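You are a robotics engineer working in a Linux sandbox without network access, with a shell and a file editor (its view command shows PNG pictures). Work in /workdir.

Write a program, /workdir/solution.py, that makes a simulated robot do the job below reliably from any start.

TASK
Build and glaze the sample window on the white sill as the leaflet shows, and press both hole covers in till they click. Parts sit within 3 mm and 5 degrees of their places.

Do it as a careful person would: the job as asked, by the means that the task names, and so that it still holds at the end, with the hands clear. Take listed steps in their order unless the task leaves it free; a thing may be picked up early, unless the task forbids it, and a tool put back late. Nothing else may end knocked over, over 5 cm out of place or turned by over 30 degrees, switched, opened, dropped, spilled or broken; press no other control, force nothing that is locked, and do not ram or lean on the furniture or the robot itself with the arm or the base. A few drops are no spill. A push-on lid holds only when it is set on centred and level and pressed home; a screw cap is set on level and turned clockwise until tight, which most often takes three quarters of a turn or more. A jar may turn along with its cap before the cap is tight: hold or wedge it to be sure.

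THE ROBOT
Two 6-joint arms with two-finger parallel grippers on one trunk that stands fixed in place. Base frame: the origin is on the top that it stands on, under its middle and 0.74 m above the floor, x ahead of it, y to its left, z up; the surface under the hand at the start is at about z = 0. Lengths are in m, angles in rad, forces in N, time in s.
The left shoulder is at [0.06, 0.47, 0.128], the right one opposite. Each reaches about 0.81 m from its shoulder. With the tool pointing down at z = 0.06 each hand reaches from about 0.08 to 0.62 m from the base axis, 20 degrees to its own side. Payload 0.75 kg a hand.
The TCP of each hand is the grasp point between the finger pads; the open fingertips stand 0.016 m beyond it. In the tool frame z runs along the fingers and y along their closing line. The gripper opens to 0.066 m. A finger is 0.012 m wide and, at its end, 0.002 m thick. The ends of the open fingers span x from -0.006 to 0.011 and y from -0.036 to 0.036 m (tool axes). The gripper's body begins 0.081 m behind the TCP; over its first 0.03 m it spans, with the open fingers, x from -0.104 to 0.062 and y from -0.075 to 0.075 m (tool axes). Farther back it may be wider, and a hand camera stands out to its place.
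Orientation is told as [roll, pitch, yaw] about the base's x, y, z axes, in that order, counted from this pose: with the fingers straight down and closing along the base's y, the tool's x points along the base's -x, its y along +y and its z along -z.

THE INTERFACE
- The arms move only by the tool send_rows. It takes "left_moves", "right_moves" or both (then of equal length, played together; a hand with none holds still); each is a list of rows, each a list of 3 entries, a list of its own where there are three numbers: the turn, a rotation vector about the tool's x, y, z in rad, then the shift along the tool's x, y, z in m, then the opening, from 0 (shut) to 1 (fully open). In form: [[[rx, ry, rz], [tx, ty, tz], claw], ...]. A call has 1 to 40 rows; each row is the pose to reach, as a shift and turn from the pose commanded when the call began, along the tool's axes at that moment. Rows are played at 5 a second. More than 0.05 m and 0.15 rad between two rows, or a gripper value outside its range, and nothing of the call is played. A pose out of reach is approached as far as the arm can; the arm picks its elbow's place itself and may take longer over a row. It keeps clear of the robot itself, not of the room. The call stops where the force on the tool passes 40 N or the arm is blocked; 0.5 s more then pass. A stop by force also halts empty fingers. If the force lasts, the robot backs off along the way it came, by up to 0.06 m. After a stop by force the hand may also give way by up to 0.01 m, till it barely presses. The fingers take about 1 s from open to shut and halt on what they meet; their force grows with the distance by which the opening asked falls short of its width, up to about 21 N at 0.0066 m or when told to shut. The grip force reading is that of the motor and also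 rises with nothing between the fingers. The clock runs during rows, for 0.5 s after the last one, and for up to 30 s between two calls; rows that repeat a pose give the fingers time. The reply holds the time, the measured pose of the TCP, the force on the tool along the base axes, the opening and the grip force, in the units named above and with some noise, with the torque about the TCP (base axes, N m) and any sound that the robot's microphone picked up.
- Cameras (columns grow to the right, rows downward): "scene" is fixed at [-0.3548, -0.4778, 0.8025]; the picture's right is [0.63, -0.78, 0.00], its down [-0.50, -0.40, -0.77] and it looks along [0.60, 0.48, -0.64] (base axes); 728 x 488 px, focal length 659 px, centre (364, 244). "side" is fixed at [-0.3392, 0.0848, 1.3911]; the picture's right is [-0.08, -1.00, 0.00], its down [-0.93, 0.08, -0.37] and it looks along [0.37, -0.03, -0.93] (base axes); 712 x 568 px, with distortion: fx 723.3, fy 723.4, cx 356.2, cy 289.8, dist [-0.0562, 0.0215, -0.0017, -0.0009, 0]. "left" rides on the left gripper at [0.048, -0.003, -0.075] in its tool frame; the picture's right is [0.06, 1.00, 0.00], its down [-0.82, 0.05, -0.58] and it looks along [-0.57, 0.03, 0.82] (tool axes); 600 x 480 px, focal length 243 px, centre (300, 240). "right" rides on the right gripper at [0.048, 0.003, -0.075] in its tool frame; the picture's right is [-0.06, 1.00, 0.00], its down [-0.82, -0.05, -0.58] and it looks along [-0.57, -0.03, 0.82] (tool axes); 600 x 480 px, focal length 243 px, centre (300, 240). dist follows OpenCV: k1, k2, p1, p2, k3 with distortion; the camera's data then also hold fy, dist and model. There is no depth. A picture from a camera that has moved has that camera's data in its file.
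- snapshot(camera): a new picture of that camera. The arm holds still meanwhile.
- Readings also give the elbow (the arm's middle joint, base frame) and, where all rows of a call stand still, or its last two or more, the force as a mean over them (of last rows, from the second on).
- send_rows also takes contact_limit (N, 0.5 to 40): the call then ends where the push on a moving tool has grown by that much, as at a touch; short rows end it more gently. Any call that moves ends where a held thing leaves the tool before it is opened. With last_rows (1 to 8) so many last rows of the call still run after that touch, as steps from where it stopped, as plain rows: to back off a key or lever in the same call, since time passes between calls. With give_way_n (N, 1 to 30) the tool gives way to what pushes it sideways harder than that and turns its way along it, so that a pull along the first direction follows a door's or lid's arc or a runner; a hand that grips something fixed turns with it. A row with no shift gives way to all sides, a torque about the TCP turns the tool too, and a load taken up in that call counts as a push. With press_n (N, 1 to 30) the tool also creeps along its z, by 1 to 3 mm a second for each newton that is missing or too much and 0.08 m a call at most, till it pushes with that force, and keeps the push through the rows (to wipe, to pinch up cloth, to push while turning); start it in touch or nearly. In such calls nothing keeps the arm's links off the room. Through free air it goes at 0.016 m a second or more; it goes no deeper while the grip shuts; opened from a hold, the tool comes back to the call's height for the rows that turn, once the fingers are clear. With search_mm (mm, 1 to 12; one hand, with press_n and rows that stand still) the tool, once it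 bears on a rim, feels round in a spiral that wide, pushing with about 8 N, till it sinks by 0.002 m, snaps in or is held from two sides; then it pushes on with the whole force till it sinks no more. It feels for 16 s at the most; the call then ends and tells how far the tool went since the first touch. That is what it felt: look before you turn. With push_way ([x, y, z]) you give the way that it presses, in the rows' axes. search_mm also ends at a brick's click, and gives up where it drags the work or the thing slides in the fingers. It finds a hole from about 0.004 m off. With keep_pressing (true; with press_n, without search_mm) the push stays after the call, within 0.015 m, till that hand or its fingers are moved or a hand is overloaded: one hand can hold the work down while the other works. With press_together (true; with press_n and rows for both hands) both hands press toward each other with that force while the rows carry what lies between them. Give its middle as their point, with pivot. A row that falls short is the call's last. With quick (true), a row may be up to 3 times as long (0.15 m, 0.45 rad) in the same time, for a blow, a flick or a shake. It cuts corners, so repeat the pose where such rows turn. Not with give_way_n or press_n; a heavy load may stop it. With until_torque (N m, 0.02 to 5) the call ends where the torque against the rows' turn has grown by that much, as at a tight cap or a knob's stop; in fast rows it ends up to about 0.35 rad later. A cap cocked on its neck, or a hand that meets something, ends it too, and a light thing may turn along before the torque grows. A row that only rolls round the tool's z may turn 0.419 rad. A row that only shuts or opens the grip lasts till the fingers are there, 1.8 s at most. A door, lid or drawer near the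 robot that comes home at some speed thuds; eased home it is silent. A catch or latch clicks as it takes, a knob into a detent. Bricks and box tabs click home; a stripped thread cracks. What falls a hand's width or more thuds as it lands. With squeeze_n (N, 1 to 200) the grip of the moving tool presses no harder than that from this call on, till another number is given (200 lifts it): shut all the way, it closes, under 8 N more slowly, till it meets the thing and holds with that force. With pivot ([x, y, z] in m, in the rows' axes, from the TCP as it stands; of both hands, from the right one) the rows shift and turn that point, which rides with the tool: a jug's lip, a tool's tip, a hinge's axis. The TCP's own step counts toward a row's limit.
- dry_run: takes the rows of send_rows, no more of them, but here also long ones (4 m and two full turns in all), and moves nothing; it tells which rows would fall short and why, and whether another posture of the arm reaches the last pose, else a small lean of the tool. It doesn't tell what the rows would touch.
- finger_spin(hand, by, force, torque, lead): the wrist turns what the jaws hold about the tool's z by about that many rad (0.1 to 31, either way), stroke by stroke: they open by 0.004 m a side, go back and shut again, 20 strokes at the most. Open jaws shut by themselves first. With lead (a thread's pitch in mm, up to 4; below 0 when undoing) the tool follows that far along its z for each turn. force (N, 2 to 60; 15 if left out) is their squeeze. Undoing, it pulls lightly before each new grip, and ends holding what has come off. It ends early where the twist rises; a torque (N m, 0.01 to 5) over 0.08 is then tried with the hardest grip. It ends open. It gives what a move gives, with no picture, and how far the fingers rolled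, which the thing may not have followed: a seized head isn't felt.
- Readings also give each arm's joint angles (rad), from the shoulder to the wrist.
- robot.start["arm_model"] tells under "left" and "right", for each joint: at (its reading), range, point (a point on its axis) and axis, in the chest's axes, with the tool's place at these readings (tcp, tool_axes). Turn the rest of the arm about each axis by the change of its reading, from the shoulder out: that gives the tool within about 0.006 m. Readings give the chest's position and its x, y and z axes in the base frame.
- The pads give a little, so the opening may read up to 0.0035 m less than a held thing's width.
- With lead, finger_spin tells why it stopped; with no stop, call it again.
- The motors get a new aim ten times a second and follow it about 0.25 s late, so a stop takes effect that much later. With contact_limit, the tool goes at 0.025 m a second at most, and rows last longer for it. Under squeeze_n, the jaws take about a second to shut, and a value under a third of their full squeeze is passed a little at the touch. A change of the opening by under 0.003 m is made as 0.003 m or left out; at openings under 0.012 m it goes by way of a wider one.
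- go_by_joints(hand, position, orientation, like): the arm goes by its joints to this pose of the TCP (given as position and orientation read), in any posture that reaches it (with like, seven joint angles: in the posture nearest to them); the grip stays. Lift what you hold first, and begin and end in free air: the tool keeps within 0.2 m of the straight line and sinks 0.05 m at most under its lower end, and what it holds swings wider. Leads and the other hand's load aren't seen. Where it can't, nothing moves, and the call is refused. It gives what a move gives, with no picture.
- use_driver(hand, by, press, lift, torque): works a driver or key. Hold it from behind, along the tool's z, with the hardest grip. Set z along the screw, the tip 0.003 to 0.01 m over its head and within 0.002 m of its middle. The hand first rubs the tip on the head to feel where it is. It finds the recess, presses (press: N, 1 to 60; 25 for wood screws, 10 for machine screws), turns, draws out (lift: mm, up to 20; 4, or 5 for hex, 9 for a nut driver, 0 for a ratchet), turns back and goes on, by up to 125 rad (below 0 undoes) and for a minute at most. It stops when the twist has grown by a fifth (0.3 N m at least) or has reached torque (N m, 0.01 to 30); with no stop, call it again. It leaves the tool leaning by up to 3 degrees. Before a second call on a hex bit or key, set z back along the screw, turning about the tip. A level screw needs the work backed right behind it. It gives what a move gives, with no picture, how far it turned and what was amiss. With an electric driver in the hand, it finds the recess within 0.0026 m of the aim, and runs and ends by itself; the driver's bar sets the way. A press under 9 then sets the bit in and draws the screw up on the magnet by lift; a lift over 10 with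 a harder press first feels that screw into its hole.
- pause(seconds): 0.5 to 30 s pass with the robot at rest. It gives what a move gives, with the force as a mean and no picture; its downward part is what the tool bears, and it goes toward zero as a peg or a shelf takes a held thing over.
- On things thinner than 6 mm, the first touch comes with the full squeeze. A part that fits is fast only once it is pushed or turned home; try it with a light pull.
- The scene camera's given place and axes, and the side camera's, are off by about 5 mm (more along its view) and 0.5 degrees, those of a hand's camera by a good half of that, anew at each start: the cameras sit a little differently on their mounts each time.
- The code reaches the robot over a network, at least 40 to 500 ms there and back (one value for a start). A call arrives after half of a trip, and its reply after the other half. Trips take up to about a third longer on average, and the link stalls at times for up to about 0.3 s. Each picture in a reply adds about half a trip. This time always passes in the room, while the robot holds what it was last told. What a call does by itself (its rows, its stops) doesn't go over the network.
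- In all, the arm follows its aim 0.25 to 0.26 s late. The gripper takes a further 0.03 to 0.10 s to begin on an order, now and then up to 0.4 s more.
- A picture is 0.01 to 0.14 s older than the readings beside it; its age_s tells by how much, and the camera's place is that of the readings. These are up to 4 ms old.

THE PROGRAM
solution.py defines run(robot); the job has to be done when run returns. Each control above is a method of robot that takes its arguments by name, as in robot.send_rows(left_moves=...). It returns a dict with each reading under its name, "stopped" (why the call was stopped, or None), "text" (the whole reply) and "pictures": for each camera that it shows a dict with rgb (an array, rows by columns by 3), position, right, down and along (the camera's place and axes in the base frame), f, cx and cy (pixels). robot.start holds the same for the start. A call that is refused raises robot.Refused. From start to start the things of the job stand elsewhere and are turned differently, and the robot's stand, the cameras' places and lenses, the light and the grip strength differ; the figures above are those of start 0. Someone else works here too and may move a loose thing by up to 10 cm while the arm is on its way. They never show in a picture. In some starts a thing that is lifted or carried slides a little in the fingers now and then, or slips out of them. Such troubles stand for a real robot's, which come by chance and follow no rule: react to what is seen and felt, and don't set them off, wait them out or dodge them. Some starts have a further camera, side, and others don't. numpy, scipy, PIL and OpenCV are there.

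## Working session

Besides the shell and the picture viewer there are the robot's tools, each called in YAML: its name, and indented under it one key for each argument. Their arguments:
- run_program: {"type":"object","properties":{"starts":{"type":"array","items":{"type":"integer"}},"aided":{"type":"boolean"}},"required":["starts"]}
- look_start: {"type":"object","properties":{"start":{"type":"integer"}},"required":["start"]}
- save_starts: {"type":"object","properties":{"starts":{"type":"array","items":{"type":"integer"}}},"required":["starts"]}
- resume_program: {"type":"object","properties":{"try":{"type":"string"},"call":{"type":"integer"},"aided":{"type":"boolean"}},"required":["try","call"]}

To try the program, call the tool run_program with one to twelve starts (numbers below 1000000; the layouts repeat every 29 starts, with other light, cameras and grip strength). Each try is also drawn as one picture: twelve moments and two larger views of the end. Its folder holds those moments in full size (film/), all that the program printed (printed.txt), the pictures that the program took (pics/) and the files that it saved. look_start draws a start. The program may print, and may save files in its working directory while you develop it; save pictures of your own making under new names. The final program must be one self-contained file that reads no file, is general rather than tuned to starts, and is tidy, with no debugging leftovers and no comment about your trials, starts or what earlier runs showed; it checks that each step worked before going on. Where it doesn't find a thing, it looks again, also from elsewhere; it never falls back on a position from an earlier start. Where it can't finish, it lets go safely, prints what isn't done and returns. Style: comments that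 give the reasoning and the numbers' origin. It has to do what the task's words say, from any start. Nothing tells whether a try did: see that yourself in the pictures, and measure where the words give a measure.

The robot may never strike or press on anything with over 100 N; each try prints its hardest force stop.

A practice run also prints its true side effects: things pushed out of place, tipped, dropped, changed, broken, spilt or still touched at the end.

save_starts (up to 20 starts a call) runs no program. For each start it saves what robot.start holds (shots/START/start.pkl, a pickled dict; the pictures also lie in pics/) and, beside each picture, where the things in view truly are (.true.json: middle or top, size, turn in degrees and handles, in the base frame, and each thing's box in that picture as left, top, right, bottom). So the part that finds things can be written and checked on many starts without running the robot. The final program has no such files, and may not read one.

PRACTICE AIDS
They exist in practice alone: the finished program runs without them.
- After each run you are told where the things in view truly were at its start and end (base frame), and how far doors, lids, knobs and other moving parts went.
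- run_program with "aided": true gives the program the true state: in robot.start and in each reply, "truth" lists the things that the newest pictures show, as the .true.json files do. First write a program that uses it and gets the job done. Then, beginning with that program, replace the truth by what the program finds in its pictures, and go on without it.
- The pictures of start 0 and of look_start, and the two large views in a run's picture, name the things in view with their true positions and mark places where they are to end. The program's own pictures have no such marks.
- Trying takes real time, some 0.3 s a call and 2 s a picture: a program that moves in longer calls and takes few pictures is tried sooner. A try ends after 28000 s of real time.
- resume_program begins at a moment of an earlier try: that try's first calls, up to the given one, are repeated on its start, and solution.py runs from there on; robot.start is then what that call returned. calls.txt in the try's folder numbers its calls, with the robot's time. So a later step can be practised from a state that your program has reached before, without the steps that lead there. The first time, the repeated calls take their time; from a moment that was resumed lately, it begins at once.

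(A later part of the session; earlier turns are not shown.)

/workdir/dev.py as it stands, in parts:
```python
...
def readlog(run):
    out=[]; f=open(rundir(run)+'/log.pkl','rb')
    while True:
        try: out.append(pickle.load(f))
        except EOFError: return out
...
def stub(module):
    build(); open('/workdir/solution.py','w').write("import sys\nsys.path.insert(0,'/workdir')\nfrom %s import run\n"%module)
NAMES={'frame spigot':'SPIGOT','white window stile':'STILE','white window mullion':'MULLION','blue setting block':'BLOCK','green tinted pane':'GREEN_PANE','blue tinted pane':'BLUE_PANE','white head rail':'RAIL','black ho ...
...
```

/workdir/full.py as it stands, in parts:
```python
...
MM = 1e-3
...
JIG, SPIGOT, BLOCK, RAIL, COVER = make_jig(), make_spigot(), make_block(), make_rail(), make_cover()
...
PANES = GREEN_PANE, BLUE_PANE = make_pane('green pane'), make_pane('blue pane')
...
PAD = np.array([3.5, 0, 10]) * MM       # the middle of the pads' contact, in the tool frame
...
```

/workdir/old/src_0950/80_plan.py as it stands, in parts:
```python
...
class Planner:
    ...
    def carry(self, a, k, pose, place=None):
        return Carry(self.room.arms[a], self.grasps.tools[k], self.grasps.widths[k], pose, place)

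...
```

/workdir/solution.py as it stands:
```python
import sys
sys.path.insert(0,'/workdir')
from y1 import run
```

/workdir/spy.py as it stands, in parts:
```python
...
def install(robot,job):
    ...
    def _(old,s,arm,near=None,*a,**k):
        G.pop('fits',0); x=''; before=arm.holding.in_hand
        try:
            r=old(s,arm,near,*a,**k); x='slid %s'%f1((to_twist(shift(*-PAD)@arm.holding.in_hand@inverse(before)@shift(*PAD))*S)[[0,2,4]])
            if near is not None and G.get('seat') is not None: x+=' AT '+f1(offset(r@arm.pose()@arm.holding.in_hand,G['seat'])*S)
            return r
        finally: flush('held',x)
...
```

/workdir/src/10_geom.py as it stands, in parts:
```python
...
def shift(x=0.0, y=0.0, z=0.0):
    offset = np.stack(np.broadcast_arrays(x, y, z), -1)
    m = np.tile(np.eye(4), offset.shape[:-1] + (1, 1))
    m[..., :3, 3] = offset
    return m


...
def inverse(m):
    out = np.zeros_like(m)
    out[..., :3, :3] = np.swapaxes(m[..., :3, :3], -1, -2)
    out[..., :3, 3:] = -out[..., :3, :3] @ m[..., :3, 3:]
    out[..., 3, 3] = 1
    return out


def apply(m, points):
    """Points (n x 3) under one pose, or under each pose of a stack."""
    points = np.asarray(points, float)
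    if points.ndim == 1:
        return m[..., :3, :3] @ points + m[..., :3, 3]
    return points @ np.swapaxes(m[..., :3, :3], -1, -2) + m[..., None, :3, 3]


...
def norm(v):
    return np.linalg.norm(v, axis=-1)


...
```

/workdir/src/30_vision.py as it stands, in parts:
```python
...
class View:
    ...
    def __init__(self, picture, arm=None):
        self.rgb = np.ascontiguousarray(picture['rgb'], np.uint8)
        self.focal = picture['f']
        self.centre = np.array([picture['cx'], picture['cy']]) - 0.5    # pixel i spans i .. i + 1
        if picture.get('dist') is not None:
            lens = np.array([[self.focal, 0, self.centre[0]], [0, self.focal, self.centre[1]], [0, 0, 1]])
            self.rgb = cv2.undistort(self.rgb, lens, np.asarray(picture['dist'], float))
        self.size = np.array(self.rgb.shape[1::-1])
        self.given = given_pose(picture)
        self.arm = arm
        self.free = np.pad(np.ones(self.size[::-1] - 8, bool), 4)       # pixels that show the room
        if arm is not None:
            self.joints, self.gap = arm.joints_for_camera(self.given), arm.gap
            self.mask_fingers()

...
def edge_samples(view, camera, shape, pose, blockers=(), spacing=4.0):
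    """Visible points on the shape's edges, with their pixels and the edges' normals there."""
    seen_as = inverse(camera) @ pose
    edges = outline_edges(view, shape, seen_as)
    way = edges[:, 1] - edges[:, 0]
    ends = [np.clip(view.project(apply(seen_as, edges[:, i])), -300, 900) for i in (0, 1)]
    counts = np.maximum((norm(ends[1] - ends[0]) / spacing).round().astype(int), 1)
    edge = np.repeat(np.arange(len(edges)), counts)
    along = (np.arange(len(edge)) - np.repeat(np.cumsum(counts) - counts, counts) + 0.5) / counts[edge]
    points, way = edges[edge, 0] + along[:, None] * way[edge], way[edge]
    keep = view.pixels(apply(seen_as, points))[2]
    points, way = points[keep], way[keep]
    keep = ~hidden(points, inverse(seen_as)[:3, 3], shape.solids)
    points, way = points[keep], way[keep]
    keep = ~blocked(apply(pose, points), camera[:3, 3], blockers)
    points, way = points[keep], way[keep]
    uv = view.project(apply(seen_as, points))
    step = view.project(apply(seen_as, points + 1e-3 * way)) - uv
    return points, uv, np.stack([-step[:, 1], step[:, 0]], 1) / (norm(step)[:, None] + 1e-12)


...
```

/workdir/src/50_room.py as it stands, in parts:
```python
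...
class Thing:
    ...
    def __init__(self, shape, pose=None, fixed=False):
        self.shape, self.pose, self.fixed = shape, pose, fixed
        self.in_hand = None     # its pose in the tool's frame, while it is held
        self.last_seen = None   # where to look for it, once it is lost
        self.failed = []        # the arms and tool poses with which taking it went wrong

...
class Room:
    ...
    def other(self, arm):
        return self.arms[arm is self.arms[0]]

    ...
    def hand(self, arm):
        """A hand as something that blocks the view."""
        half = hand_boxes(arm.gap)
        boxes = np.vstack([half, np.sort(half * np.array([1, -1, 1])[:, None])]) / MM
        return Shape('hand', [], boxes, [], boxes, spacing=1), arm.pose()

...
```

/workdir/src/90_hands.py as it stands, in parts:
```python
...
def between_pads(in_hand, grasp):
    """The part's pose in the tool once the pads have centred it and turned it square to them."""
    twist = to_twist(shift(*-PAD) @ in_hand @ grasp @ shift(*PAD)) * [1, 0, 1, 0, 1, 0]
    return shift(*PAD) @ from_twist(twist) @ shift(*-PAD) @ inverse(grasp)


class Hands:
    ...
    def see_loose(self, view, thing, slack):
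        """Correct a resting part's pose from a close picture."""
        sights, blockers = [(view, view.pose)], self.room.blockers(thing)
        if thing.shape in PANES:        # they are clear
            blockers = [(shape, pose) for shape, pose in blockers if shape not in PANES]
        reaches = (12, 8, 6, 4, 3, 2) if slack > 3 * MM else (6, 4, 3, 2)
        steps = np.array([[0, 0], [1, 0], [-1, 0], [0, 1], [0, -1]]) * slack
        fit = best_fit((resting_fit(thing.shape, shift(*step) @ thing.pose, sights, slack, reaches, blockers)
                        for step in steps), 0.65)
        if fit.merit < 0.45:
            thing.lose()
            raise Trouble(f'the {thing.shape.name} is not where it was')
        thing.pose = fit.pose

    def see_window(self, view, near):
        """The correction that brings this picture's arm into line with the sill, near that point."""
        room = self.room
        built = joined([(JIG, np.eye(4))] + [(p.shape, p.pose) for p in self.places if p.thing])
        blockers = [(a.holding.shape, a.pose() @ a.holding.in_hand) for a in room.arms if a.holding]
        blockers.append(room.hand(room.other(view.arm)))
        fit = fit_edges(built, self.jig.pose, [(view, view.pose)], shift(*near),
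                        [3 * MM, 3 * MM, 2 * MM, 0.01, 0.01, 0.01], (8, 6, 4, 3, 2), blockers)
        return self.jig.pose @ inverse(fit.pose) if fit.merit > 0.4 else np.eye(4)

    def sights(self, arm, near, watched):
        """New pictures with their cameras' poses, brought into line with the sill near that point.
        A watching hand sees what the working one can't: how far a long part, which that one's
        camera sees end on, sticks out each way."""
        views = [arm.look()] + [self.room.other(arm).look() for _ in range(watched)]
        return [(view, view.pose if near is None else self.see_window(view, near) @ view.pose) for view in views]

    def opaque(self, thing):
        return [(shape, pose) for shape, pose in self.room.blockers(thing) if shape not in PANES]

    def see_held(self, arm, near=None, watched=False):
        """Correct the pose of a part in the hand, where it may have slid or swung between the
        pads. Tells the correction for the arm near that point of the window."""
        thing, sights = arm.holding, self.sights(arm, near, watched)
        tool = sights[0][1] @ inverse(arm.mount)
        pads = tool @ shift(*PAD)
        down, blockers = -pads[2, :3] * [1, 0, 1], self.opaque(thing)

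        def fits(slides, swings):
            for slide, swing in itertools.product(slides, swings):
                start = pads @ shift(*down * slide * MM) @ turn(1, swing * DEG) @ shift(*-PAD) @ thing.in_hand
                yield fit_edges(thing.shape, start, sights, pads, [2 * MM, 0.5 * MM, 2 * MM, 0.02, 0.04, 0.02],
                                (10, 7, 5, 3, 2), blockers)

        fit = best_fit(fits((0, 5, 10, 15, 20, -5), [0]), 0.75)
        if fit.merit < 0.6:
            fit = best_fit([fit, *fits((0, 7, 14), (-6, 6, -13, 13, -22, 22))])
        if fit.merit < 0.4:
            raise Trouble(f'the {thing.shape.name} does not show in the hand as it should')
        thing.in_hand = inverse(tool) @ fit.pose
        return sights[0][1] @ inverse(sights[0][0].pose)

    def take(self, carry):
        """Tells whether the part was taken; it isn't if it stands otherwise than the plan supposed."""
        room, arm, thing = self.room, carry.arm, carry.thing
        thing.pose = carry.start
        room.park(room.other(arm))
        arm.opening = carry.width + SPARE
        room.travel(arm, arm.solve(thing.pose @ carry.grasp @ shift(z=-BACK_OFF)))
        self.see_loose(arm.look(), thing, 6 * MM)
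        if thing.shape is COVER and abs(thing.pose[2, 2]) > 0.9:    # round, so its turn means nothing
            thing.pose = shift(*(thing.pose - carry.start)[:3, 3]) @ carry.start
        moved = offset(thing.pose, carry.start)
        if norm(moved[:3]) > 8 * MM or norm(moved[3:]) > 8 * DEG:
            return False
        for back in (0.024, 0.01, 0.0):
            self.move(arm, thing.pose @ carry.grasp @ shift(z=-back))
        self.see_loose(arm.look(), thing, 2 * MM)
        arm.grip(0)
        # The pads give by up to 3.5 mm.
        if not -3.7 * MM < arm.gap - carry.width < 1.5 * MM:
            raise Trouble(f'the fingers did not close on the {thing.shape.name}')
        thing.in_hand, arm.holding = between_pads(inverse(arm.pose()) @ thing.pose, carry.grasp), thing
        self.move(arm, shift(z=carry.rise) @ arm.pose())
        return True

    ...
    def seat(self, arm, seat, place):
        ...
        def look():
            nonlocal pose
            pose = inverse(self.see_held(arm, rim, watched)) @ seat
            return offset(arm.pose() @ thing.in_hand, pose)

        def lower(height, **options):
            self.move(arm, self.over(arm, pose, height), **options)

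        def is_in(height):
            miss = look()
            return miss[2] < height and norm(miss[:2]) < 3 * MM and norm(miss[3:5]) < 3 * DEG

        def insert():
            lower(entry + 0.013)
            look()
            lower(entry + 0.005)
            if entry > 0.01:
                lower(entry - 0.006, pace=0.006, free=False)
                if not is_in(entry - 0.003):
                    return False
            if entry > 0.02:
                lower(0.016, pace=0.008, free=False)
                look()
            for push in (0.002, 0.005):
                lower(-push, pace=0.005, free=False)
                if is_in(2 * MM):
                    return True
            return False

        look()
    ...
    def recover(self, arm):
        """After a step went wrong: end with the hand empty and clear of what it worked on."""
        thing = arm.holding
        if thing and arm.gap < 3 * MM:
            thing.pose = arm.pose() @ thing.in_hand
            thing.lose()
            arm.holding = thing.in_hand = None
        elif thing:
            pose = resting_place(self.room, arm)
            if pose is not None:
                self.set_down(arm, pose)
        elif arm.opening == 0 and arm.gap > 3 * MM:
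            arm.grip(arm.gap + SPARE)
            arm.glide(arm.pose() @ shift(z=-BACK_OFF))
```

```bash
cd /workdir; grep -E "PLAN|TROUBLE|seated|search|heard" runs/023_start0/spy.txt | cut -c1-170
```

```text
52 search 24 views 7s: rack [351 414  17] up1.0; tray [ 172 -256    5] up1.0; spigot [ 358 -103   24] up1.0; spigot [418  16  23] up1.0; spigot [35 94 23] up1.0; setting 
52 PLAN left spigot left from [35. 94. 23.] tilt 15/15 w 16 pad [0.0 0.0 30.0] cost 1.0 direct (2s, t=68)
  89 seated window 0.85/638 [0.5 -0.2 0.5] spigot 0.90/81 [0.3 -0.4 0.8 0.1 0.1 0.0] 
89 PLAN middle spigot left from [418.  16.  23.] tilt -7/-8 w 28 pad [0.0 0.0 30.0] cost 0.3 direct (0s, t=99)
  111 seated window 0.83/748 [0.1 0.2 0.3] spigot 0.79/73 [-0.1 0.0 0.9 -0.1 -0.1 -0.0] 
111 PLAN right spigot right from [ 358. -103.   24.] tilt -0/-0 w 28 pad [0.0 0.0 30.0] cost 0.4 direct (1s, t=116)
  134 seated window 0.77/657 [0.1 0.1 0.6] spigot 0.67/63 [-0.1 0.0 -0.5 -0.1 -0.1 0.0] 
162 PLAN setting block 1 left from [186. 383.  10.] tilt 8/8 w 26 pad [0.0 5.5 13.0] cost 1.6 direct (6s, t=142)
  183 seated window 0.84/923 [0.1 0.0 0.7] settin 0.90/103 [0.4 0.1 0.5 0.1 -0.0 0.2] 
195 PLAN setting block 2 left from [122. 264.  10.] tilt -7/-8 w 26 pad [0.0 -5.5 13.0] cost 1.3 direct (4s, t=165)
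  215 seated window 0.85/1213 [0.4 -0.0 0.7] settin 0.93/102 [-0.2 0.1 0.2 0.1 0.2 -0.0] 
215 PLAN setting block 3 left from [370. 104.   9.] tilt 0/0 w 26 pad [0.0 -5.5 13.0] cost 0.7 direct (1s, t=182)
  235 seated window 0.85/1265 [-0.0 0.0 0.1] settin 0.84/93 [0.2 0.5 0.3 -0.1 0.3 -0.0] 
235 PLAN setting block 4 left from [85. 93.  9.] tilt 15/15 w 26 pad [0.0 5.5 13.0] cost 1.4 direct (1s, t=197)
  255 seated window 0.81/948 [-0.4 0.2 -0.0] settin 0.94/118 [0.3 0.3 0.6 -0.1 -0.1 0.2] 
255 PLAN left stile right from [ 268. -240.   53.] tilt -15/-15 w 36 pad [0.0 0.0 66.0] cost 2.5 [ 90. 124.] (1s, t=213)
274 PLAN left stile left from [ 90. 120.  52.] tilt -0/-0 w 36 pad [0.0 0.0 66.0] cost 0.0 direct (0s, t=229)
  299 seated window 0.61/619 [0.2 -0.2 0.6] stile 0.80/150 [-0.2 -0.1 0.6 -0.2 -0.0 -0.1] 
299 PLAN right stile right from [ 356. -403.   53.] tilt 15/15 w 36 pad [0.0 0.0 66.0] cost 0.5 direct (0s, t=249)
  324 seated window 0.72/822 [0.4 0.3 0.3] stile 0.94/184 [0.2 -0.3 0.6 -0.0 0.0 -0.1] 
324 PLAN mullion right from [ 335. -336.   53.] tilt 15/15 w 36 pad [0.0 0.0 66.0] cost 0.2 direct (0s, t=272)
  355 seated window 0.71/897 [0.1 -0.0 0.5] mullio 0.89/201 [0.3 0.1 0.5 0.2 -0.1 -0.1] 
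355 PLAN green pane left from [321. 415.  55.] tilt -0/-0 w 6 pad [0.0 0.0 62.0] cost 0.0 direct (0s, t=298)
  409 seated window 0.69/612 [0.6 -0.1 0.4] window 0.64/395 [-0.6 -0.7 -0.5] green  0.68/196 [0.7 -0.0 0.2 0.1 -0.1 -0.4] 
409 PLAN blue pane left from [382. 415.  55.] tilt 15/15 w 6 pad [0.0 0.0 62.0] cost 0.2 direct (0s, t=357)
  441 seated window 0.74/845 [0.6 0.4 -0.1] window 0.67/668 [0.6 -1.1 -0.5] blue p 0.73/206 [0.4 0.0 0.0 0.1 -0.5 -0.0] 
441 PLAN head rail left from [165.  40.  19.] tilt 0/0 w 36 pad [0.0 0.0 23.5] cost 0.3 direct (0s, t=397)
  470 seated window 0.19/228 [-2.8 -0.4 -1.8] window 0.40/290 [-0.3 -1.3 -0.6] head r 0.90/573 [0.6 -0.3 -1.0 -0.2 -0.9 0.0] 
470 PLAN left hole cover right from [ 504. -299.    9.] tilt -0/-0 w 21 pad [0.0 0.0 14.0] cost 2.0 [150. -60.] (1s, t=431)
490 PLAN left hole cover left from [151. -60.   8.] tilt -0/-0 w 21 pad [0.0 0.0 14.0] cost 0.5 direct (1s, t=456)
  511 seated window 0.84/662 [0.3 -0.6 0.3] hole c 0.94/29 [0.4 -0.4 1.3 0.0 0.0 -0.0] 
  519 l dz -7.5 miss [0.7 -0.1 6.6] rot [-0.4 -0.5 -0.0] Fz 18 heard=snap 
520 PLAN right hole cover right from [ 273. -403.    8.] tilt 0/0 w 21 pad [0.0 0.0 14.0] cost 0.5 direct (0s, t=492)
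  559 seated window 0.70/543 [0.3 0.3 0.0] hole c 0.92/21 [-0.3 0.4 0.4 -0.0 -0.0 -0.0] 
  568 r dz -10.6 miss [0.8 1.4 10.6] rot [1.2 -0.8 0.0] Fz 18 heard=snap 
```

```bash
cd /workdir; awk '/PLAN green/{p=1} p' runs/023_start9/spy.txt | cut -c1-230 | head -75
```

```text
425 PLAN green pane left from [315. 416.  56.] tilt -0/-0 w 6 pad [0.0 0.0 62.0] cost 0.0 direct (0s, t=298)
  426 l to [315. 417. 132.]  
  427 _loose green  0.80/139 [-0.0 -1.1 -0.6 -0.0 -0.0 -0.1] 
  428 l dz -29.7 miss [-0.0 -1.2 -1.1] rot [-0.2 0.1 0.1] Fz 5  
  429 l dz -12.9 miss [0.2 0.4 -0.3] rot [0.1 -0.0 -0.1] Fz 5  
  430 l dz -9.7 miss [0.5 -0.4 -0.5] rot [-0.1 -0.3 0.0] Fz 5  
  431 _loose green  0.94/268 [-0.3 -1.3 1.8 -0.2 -0.0 0.1] 
  433 grip 0.0 -> 5.6 moved [-0.1 0.1 -0.6] 
  434 l dz 35.0 miss [-2.4 0.4 -1.6] rot [0.1 0.3 0.2] Fz -9  
  435 l to [284. 167. 243.]  
  436 r to [172. 100. 240.]  
  438 held window 0.91/142 [0.7 -0.3 -1.8] window 0.81/481 [-0.9 -1.2 0.1] green  0.76/319 [0.3 0.1 5.6 0.0 -0.1 -0.1] slid [0.3 0.6 -0.1] AT [-1.2 1.4 132.8 0.1 -0.9 0.2]
  439 l dz -18.5 miss [2.4 0.4 0.3] rot [0.2 -0.2 -0.1] Fz 3  
  441 held window 0.88/201 [0.5 -0.6 -1.7] window 0.80/469 [-1.1 -1.1 0.1] green  0.68/305 [0.1 0.9 1.1 -1.2 -0.8 0.1] slid [0.1 1.1 -0.8] AT [-0.3 1.9 113.3 0.9 1.1 -0.1]
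  442 l dz -7.0 miss [1.9 0.2 -0.8] rot [-0.0 -0.1 -0.2] Fz 3  
  443 l dz -10.2 miss [0.0 -0.9 1.8] rot [-0.3 -0.2 -0.1] Fz 6  
  445 held window 0.87/231 [0.0 -0.4 -1.6] window 0.79/442 [-1.2 -0.8 0.4] green  0.70/305 [-0.2 -0.8 -6.9 1.2 -5.9 -0.1] slid [-1.4 3.1 -5.9] AT [2.4 6.9 94.1 5.6 -1.4 0.0]
  446 l dz 27.2 miss [-0.1 0.2 -0.9] rot [0.1 0.1 -0.0] Fz -8  
  448 held window 0.90/270 [0.4 -0.1 -1.8] window 0.79/470 [-0.9 -0.6 0.2] green  0.73/317 [0.1 0.3 3.3 -0.4 -0.2 0.3] slid [0.2 -1.7 -0.2] AT [1.1 6.9 122.2 6.0 -1.1 -0.3]
  449 l dz -7.9 miss [2.8 0.1 0.8] rot [0.2 -0.3 -0.0] Fz 3  
  451 held window 0.86/222 [0.3 -0.2 -1.2] window 0.79/473 [-0.7 -0.7 0.2] green  0.75/338 [-0.9 -0.8 1.2 1.1 -0.0 -0.2] slid [-0.9 1.2 -0.0] AT [4.2 1.2 113.4 0.3 -1.3 0.2]
  452 l dz -7.0 miss [1.0 0.4 -0.4] rot [-0.3 -0.1 0.1] Fz 3  
  453 l dz -10.6 miss [0.7 -0.2 -0.6] rot [-0.0 -0.0 0.2] Fz 3  
  455 held window 0.86/247 [0.3 -0.0 -0.8] window 0.79/446 [-0.9 -0.6 0.3] green  0.76/341 [0.2 0.2 -0.8 -0.1 -0.1 0.3] slid [0.2 -0.8 -0.1] AT [-0.1 -0.2 95.0 0.2 0.1 0.0]
  456 l dz -79.0 miss [-0.2 -0.7 0.9] rot [-0.0 -0.1 0.1] Fz 3  
  458 held window 0.71/304 [-0.8 0.3 0.7] window 0.81/345 [-1.8 -0.7 0.2] green  0.65/248 [0.4 0.2 -1.1 -0.5 -0.1 -0.5] slid [0.4 -1.1 -0.1] AT [-0.9 -1.2 16.5 0.1 1.0 0.6]
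  459 l dz -18.5 miss [0.1 -0.4 1.8] rot [0.1 -0.0 0.1] Fz 5  
  461 held window 0.74/354 [-0.7 -0.2 0.4] window 0.83/301 [-1.6 -0.5 0.1] green  0.62/215 [2.2 0.7 -2.1 -1.1 -2.8 0.0] slid [2.2 -2.1 -2.8] AT [-1.8 1.0 2.5 2.9 1.0 -0.1]
  462 l dz -7.5 miss [-1.0 -2.6 7.2] rot [-0.7 -0.2 0.1] Fz 6  
  464 held window 0.73/319 [-0.6 -0.6 0.9] window 0.84/303 [-1.6 -0.5 0.1] green  0.70/223 [1.6 -0.2 -7.9 -0.5 -2.0 -0.7] slid [-0.6 1.8 -2.0] AT [-1.6 -0.6 -0.2 0.9 0.4 0.7]
  466 grip 18.8 -> 18.6 moved [-0.0 -0.1 0.2] 
  467 l dz 44.2 miss [-0.7 -0.9 0.6] rot [0.1 -0.1 0.1] Fz -7  
  469 seated window 0.68/588 [-0.7 0.4 0.6] window 0.74/432 [-1.3 -0.6 -0.0] green  0.72/210 [0.2 -0.0 -0.2 0.1 0.3 -0.0] 
  truth [0.291, 0.159, 0.092] yaw -90.0 tilt 0 [0.043, 0.141]
469 PLAN blue pane left from [375. 416.  56.] tilt -15/-15 w 6 pad [0.0 0.0 62.0] cost 0.2 direct (0s, t=342)
  470 r to [ 345. -454.  288.]  
  471 l to [375. 424. 130.]  
  472 _loose blue p 0.91/159 [-0.3 3.1 1.8 0.0 -0.0 0.1] 
  473 l dz -25.7 miss [0.8 -0.2 -0.1] rot [0.2 -0.0 0.2] Fz 5  
  474 l dz -13.5 miss [0.7 -0.7 0.1] rot [0.2 -0.1 0.2] Fz 5  
  475 l dz -9.8 miss [0.3 0.5 0.6] rot [0.2 -0.1 0.2] Fz 5  
  476 _loose blue p 0.94/276 [-0.2 0.0 -0.9 0.1 -0.0 -0.0] 
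  478 grip 0.0 -> 5.6 moved [-0.2 0.0 -0.3] 
  479 l dz 35.0 miss [-2.9 1.7 -2.9] rot [0.2 0.5 0.2] Fz -9  
  480 l to [289. -17. 249.]  
  481 r to [157. -48. 238.]  
  483 held window 0.92/213 [0.1 -0.9 -0.3] window 0.78/626 [-0.1 -0.2 -0.6] blue p 0.83/290 [-4.0 -0.3 2.5 0.3 -0.0 -0.2] slid [-4.0 2.5 -0.0] AT [4.3 -2.5 131.6 0.6 0.0 0.2]
  484 l dz -17.3 miss [0.4 0.5 -1.9] rot [-0.2 -0.1 0.2] Fz 6  
  486 held window 0.93/189 [0.9 0.0 -0.6] window 0.78/627 [-0.1 -0.2 -0.6] blue p 0.84/344 [1.1 -0.2 -0.7 0.3 -0.3 -0.1] slid [1.1 -0.7 -0.3] AT [-0.6 0.7 113.1 -0.3 -0.1 0.2]
  487 l dz -6.8 miss [-0.7 0.6 -0.9] rot [-0.1 0.1 -0.0] Fz 4  
  488 l dz -10.1 miss [-0.0 -0.2 -1.1] rot [0.0 0.1 0.2] Fz 4  
  490 held window 0.93/229 [-0.4 -0.0 -0.5] window 0.76/589 [0.3 -0.4 -0.9] blue p 0.78/329 [-0.1 0.2 1.1 -0.4 0.1 0.0] slid [-0.1 1.1 0.1] AT [1.7 -0.7 93.1 0.0 0.1 0.2]
  491 l dz -77.1 miss [-0.5 1.7 3.7] rot [-0.3 -0.1 -0.2] Fz 0  
  493 held window 0.79/370 [0.1 0.3 0.4] window 0.78/518 [-0.1 -0.4 -1.0] blue p 0.73/282 [-0.2 -0.4 -2.5 0.9 -0.2 -0.2] slid [-0.2 -2.5 -0.2] AT [-2.1 1.9 21.2 -0.4 0.6 -0.1]
  494 l dz -23.2 miss [-0.5 0.9 4.3] rot [-0.4 0.1 0.3] Fz 6  
  496 held window 0.80/402 [0.5 0.4 0.3] window 0.79/482 [0.2 -0.3 -0.8] blue p 0.67/215 [-1.4 -0.2 -5.3 0.6 -0.0 -0.1] slid [-0.1 -0.5 -0.0] AT [-1.5 0.5 2.9 -0.6 0.5 0.1]
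  497 l dz -7.9 miss [-0.6 -1.4 7.6] rot [-0.8 -0.1 0.1] Fz 11  
  499 held window 0.79/335 [0.3 -0.2 0.3] window 0.80/478 [0.4 -0.4 -1.0] blue p 0.61/199 [-1.3 -0.1 -5.0 0.7 0.4 0.1] slid [0.0 -0.2 0.4] AT [-1.3 -0.4 2.8 -0.5 0.6 -0.1]
  500 l dz 118.5 miss [-0.0 1.6 -1.8] rot [0.3 -0.3 0.0] Fz -11  
  502 held window 0.92/302 [0.6 0.0 -0.7] window 0.75/607 [0.7 -0.3 -1.0] blue p 0.86/342 [-0.5 -0.4 1.5 0.5 0.6 -0.2] slid [-0.5 1.5 0.6] AT [-2.8 0.8 119.1 0.4 1.0 0.0]
  503 l dz -4.8 miss [-0.7 -1.3 -0.6] rot [-0.0 0.1 -0.3] Fz 6  
  505 held window 0.90/311 [0.4 -0.3 -0.7] window 0.75/605 [0.6 -0.3 -1.0] blue p 0.88/410 [-0.4 -0.3 -0.5 0.4 0.1 -0.2] slid [-0.4 -0.5 0.1] AT [-1.4 -1.1 114.3 -0.0 0.6 -0.3]
  506 l dz -8.0 miss [0.8 -1.7 0.3] rot [-0.1 0.0 0.2] Fz 4  
  507 l dz -11.3 miss [0.2 -1.4 8.6] rot [-1.0 -0.4 -0.0] Fz 7  
  509 held window 0.82/265 [-0.0 -0.5 -1.3] window 0.74/579 [0.7 -0.4 -1.0] blue p 0.81/404 [-0.0 -0.7 -0.3 0.7 1.0 -0.4] slid [-0.0 -0.3 1.0] AT [-0.9 -0.1 104.7 0.1 0.4 0.2]
  510 l dz 16.6 miss [-0.5 0.3 2.4] rot [-0.2 -0.0 0.0] Fz -11  
  512 held window 0.89/225 [0.3 -0.2 -0.7] window 0.74/594 [0.6 -0.4 -1.0] blue p 0.82/378 [0.2 -0.0 -0.3 0.0 0.0 -0.0] slid [0.2 -0.3 0.0] AT [-1.7 0.2 123.4 -0.1 0.3 0.2]
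  513 l dz -9.1 miss [-1.1 -0.5 -0.3] rot [0.1 0.1 -0.4] Fz 4  
  515 held window 0.91/293 [0.3 -0.4 -0.4] window 0.75/604 [0.7 -0.3 -1.0] blue p 0.81/376 [-0.4 0.0 -0.1 -0.0 0.0 0.0] slid [-0.4 -0.1 0.0] AT [-1.1 -0.6 113.9 -0.0 0.0 -0.3]
  516 l dz -7.6 miss [-0.2 0.8 0.6] rot [-0.1 -0.0 0.3] Fz 4  
  517 l dz -11.6 miss [0.1 -3.0 8.7] rot [-1.1 -0.3 0.2] Fz 12  
  519 held window 0.89/279 [0.4 -0.3 -0.6] window 0.72/567 [2.7 -0.5 -1.9] blue p 0.80/317 [2.3 0.8 4.8 -1.2 1.0 0.2] slid [0.7 0.1 1.0] AT [2.0 -1.3 103.9 -0.0 -1.6 0.4]
  520 l dz 17.4 miss [0.2 -1.3 -0.3] rot [-0.1 0.1 -0.2] Fz -11  
  522 held window 0.89/225 [0.4 0.1 -0.4] window 0.75/603 [0.8 -0.3 -1.0] blue p 0.84/301 [0.1 0.3 0.4 -0.5 0.2 0.1] slid [0.1 0.4 0.2] AT [3.0 -2.8 120.4 0.0 -1.9 0.1]
  523 l dz -6.1 miss [0.8 -0.6 -0.2] rot [0.1 -0.1 0.2] Fz 6  
```

```bash
cd /workdir; python - <<'E'
import dev
L=dev.readlog('runs/023_start9')
for i in (438,441,445,455,458,461,464,469,483,486,490,493,496,499,502,505,509,512,515,519):
    r=L[i][2]
    for t in r.get('truth',[]):
        if ('blue t' if i>470 else 'green t') in t['name']: print(i,t['centre'],t['yaw'],t['tilt'],t['foot_top_z'])
print([ (t['name'][-7:],t['centre'],t['tilt']) for t in L[499][2]['truth'] if 'window' in t['name']])
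E
cd runs/023_start9; python -c "
import cv2,numpy as np
a=[cv2.imread('o%03d.jpg'%n) for n in(498,499,508,509)]
cv2.imwrite('/workdir/v/a.jpg',cv2.resize(np.vstack([np.hstack(a[:2]),np.hstack(a[2:])]),None,fx=.7,fy=.7,interpolation=cv2.INTER_AREA))"
```

```text
438 [0.29, 0.162, 0.221] -90.0 1 [0.171, 0.27]
441 [0.293, 0.161, 0.202] -90.0 0 [0.153, 0.251]
445 [0.292, 0.161, 0.186] -90.0 6 [0.13, 0.242]
455 [0.291, 0.159, 0.187] -90.0 1 [0.137, 0.236]
458 [0.29, 0.159, 0.109] -90.0 1 [0.059, 0.158]
461 [0.29, 0.159, 0.092] -90.0 0 [0.043, 0.141]
464 [0.29, 0.159, 0.092] -90.0 1 [0.043, 0.141]
469 [0.291, 0.159, 0.092] -90.0 0 [0.043, 0.141]
483 [0.295, -0.022, 0.222] -90.0 1 [0.173, 0.272]
486 [0.291, -0.018, 0.203] -90.0 1 [0.154, 0.253]
490 [0.292, -0.019, 0.184] -90.0 1 [0.135, 0.233]
493 [0.29, -0.017, 0.111] -90.0 1 [0.062, 0.161]
496 [0.291, -0.018, 0.092] -90.0 1 [0.043, 0.141]
499 [0.291, -0.02, 0.092] -90.0 1 [0.043, 0.141]
502 [0.291, -0.018, 0.209] -90.0 1 [0.159, 0.258]
505 [0.292, -0.019, 0.204] -90.0 2 [0.154, 0.253]
509 [0.294, -0.019, 0.193] -90.0 4 [0.144, 0.242]
512 [0.293, -0.018, 0.212] -90.0 4 [0.163, 0.262]
515 [0.294, -0.019, 0.203] -90.0 4 [0.154, 0.252]
519 [0.294, -0.02, 0.193] -90.0 5 [0.144, 0.242]
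[('w stile', [0.29, 0.244, 0.092], 0), ('mullion', [0.291, 0.07, 0.092], 0), ('w stile', [0.292, -0.103, 0.092], 0)]
```

View /workdir/v/a.jpg

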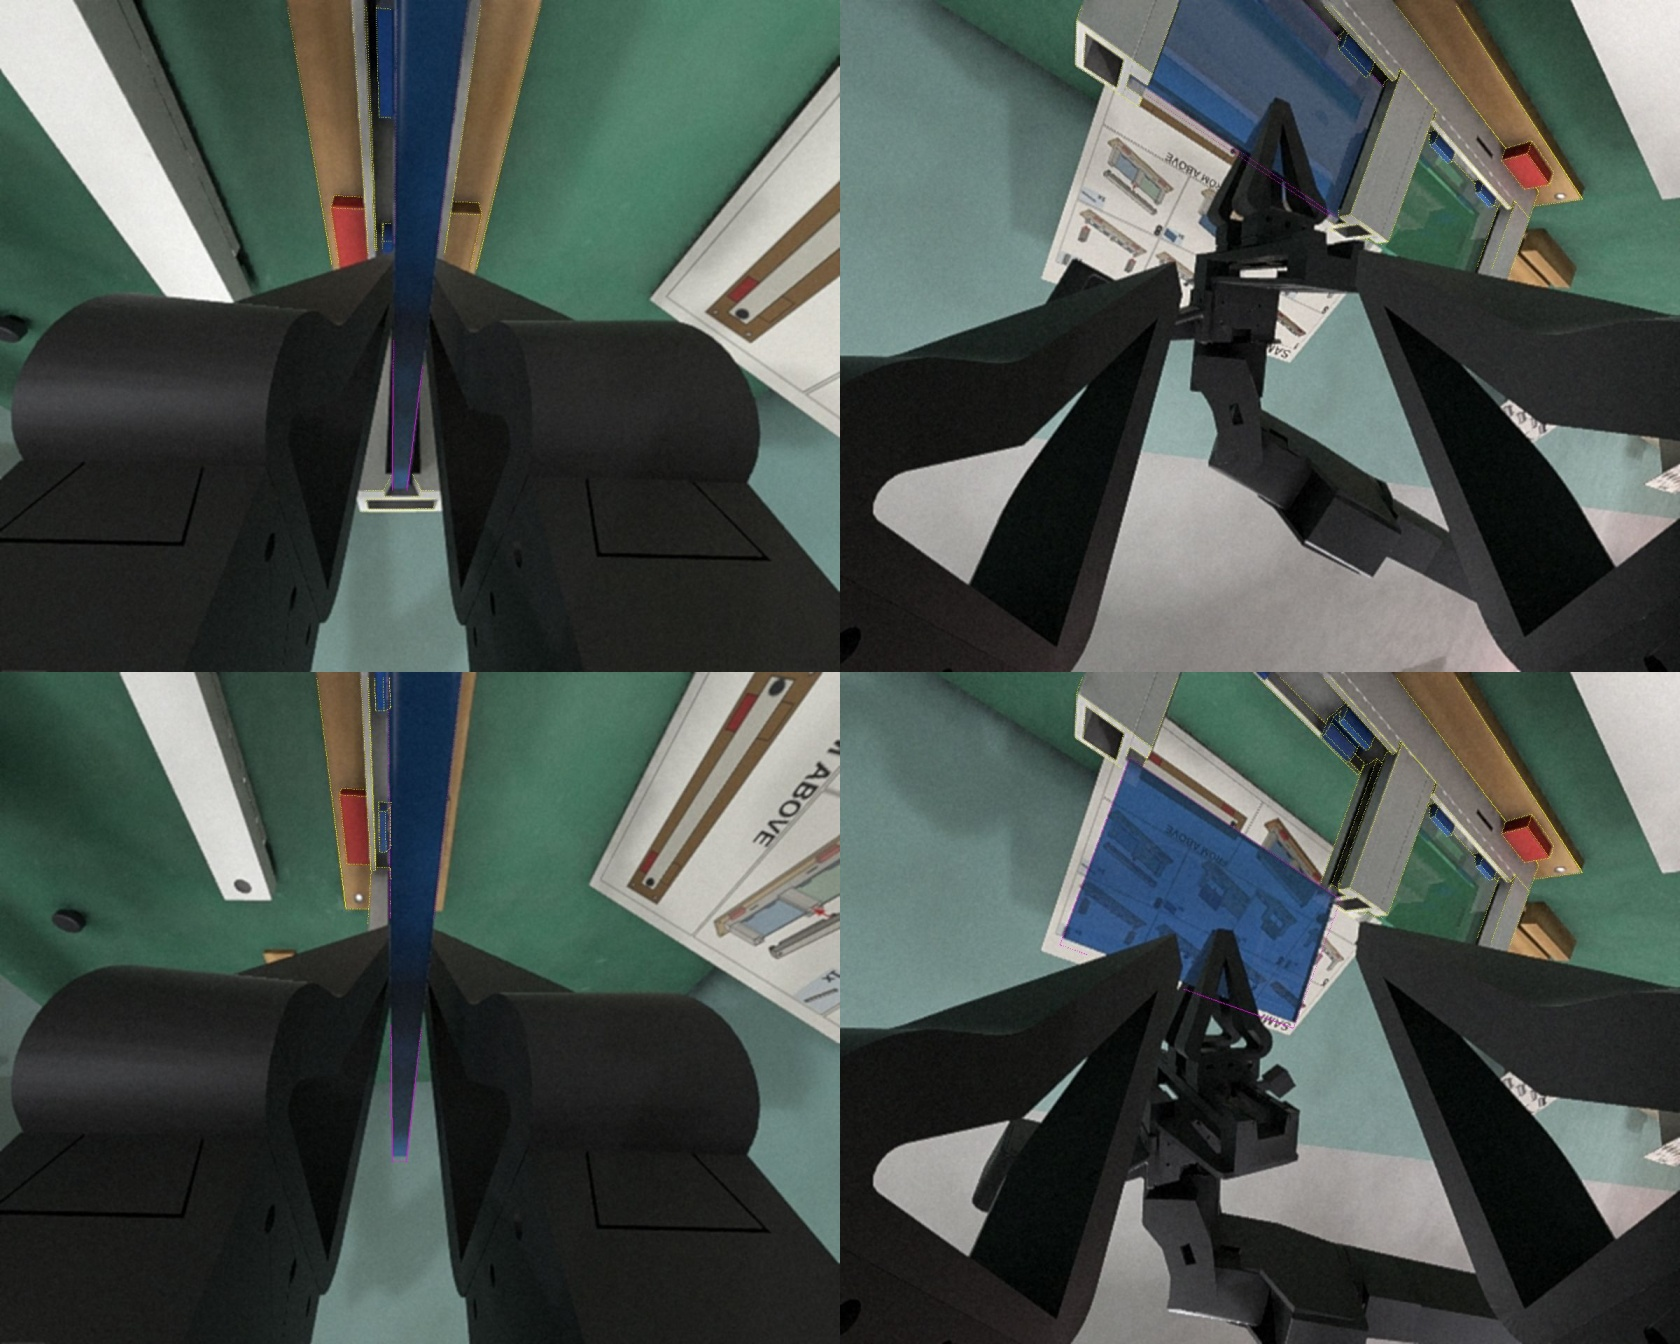

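```bash
cd /workdir; python - <<'E'
p='src/30_vision.py'; s=open(p).read()
s=s.replace('''        self.arm = arm
        self.free''','''        self.arm = arm
        self.blockers = []      # what blocks this picture alone, as (shape, pose)
        self.free''').replace("camera[:3, 3], blockers)\n    points, way","camera[:3, 3], [*blockers, *view.blockers])\n    points, way")
open(p,'w').write(s)
p='src/50_room.py'; s=open(p).read()
s=s.replace('''        self.in_hand = None     # its pose in the tool's frame, while it is held
''','''        self.in_hand = None     # its pose in the tool's frame, while it is held
        self.grasp = None       # the planned tool pose in its own frame
''')
open(p,'w').write(s)
p='src/90_hands.py'; s=open(p).read()
s=s.replace('''        blockers = [(a.holding.shape, a.pose() @ a.holding.in_hand) for a in room.arms if a.holding]
        blockers.append(room.hand(room.other(view.arm)))
''','''        blockers = [(a.holding.shape, a.pose() @ a.holding.in_hand) for a in room.arms if a.holding]
        blockers += self.opaque(*[thing for thing in room.things if thing.fixed])
''')
s=s.replace('''        views = [arm.look()] + [self.room.other(arm).look() for _ in range(watched)]
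''','''        views = [arm.look()] + [self.room.other(arm).look() for _ in range(watched)]
        for view in views:
            view.blockers = [self.room.hand(self.room.other(view.arm))]
''')
s=s.replace('''    def opaque(self, thing):
        return [(shape, pose) for shape, pose in self.room.blockers(thing) if shape not in PANES]
''','''    def opaque(self, *but):
        return [(shape, pose) for shape, pose in self.room.blockers(*but) if shape not in PANES]
''')
s=s.replace('''        sights, blockers = [(view, view.pose)], self.room.blockers(thing)
        if thing.shape in PANES:        # they are clear
            blockers = [(shape, pose) for shape, pose in blockers if shape not in PANES]
''','''        sights, blockers = [(view, view.pose)], self.opaque(thing)
''')
s=s.replace('''        down, blockers = -pads[2, :3] * [1, 0, 1], self.opaque(thing)
''','''        down, blockers = -pads[2, :3] * [1, 0, 1], self.opaque(thing)
        square = between_pads(thing.in_hand, thing.grasp)
''').replace("@ shift(*-PAD) @ thing.in_hand\n","@ shift(*-PAD) @ square\n").replace("[2 * MM, 0.5 * MM, 2 * MM, 0.02, 0.04, 0.02]","[2 * MM, 0.5 * MM, 2 * MM, 0.007, 0.04, 0.01]")
s=s.replace('''        thing.in_hand, arm.holding = between_pads(inverse(arm.pose()) @ thing.pose, carry.grasp), thing
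''','''        arm.holding, thing.grasp = thing, carry.grasp
        thing.in_hand = between_pads(inverse(arm.pose()) @ thing.pose, carry.grasp)
''')
s=s.replace('''            for push in (0.002, 0.005):
                lower(-push, pace=0.005, free=False)
                if is_in(2 * MM):
                    return True
            return False
''','''            lower(-0.002, pace=0.005, free=False)
            if is_in(1.5 * MM):
                return True
            # Pushed this near, it is past every rim, and a picture's depth is no surer than that.
            lower(-0.005, pace=0.005, free=False)
            return is_in(4 * MM)
''')
s=s.replace('''        elif thing:
            pose = resting_place''','''        elif thing and thing.shape not in PANES:
            pose = resting_place''')
open(p,'w').write(s)

s=open('spy.py').read()
s=s.replace('''G['seat'])*S)
''','''G['seat'])*S)+true_at(arm.holding)
''')
s+='''
def true_at(thing):
    T=G['robot'].truth
    if not T: return ''
    job=G['job']; seat=apply(G['seat'],thing.shape.middle); c=[t for t in T if getattr(full,dev.NAMES.get(t['name'],'STAND')) is thing.shape]
    for t in T:
        if t['name']=='frame spigot' and abs(t['centre'][2]-.043)<.0011:
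            for pl in job.places[:3]:
                d=t['centre']-apply(job.survey.jig.pose@pl.pose,SPIGOT.middle)
                if norm(d)<.015: G.setdefault('bias',{})[pl.name]=d*[1,1,0]
    if not c: return ''
    now=apply(job.room.arms[job.room.arms[1].holding is thing].pose()@thing.in_hand,thing.shape.middle); t=min(c,key=lambda t:norm(t['centre']-now))
    b=np.mean(list(G['bias'].values()),0) if G.get('bias') else 0
    return ' TRUE %s t%d'%(((t['centre']-seat-b)*1e3).round().astype(int),t['tilt'])
'''
open('spy.py','w').write(s)
E
python -c "
import dev; dev.stub('y1')"; echo '"/workdir/runs/023_start9/s469.pkl"' > from.json; sed -n '465,472p' runs/023_start9/calls.txt | cut -c1-100
```

```text
465 534.8 s send_rows
466 535.9 s send_rows
467 537.7 s send_rows
468 537.9 s snapshot
469 538.1 s snapshot
470 544.2 s send_rows
471 552.8 s send_rows
472 552.9 s snapshot
```

```bash
cd /workdir; echo null > from.json; cat > sm.sh <<'E'
#!/bin/bash
# summary of runs: troubles and the end
for d in /workdir/runs/$(printf %03d $1)_start*; do echo "== $(basename $d) $(grep -c PLAN $d/spy.txt) plans, $(grep PLAN $d/spy.txt | tail -1 | grep -o 't=[0-9]*')"; grep -E "TROUBLE|MISSING|stopped|thud|not seen|out of reach" $d/spy.txt | cut -c1-${2:-200} | head -${3:-8}; done
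E
chmod +x sm.sh
```

```text
(no output)
```

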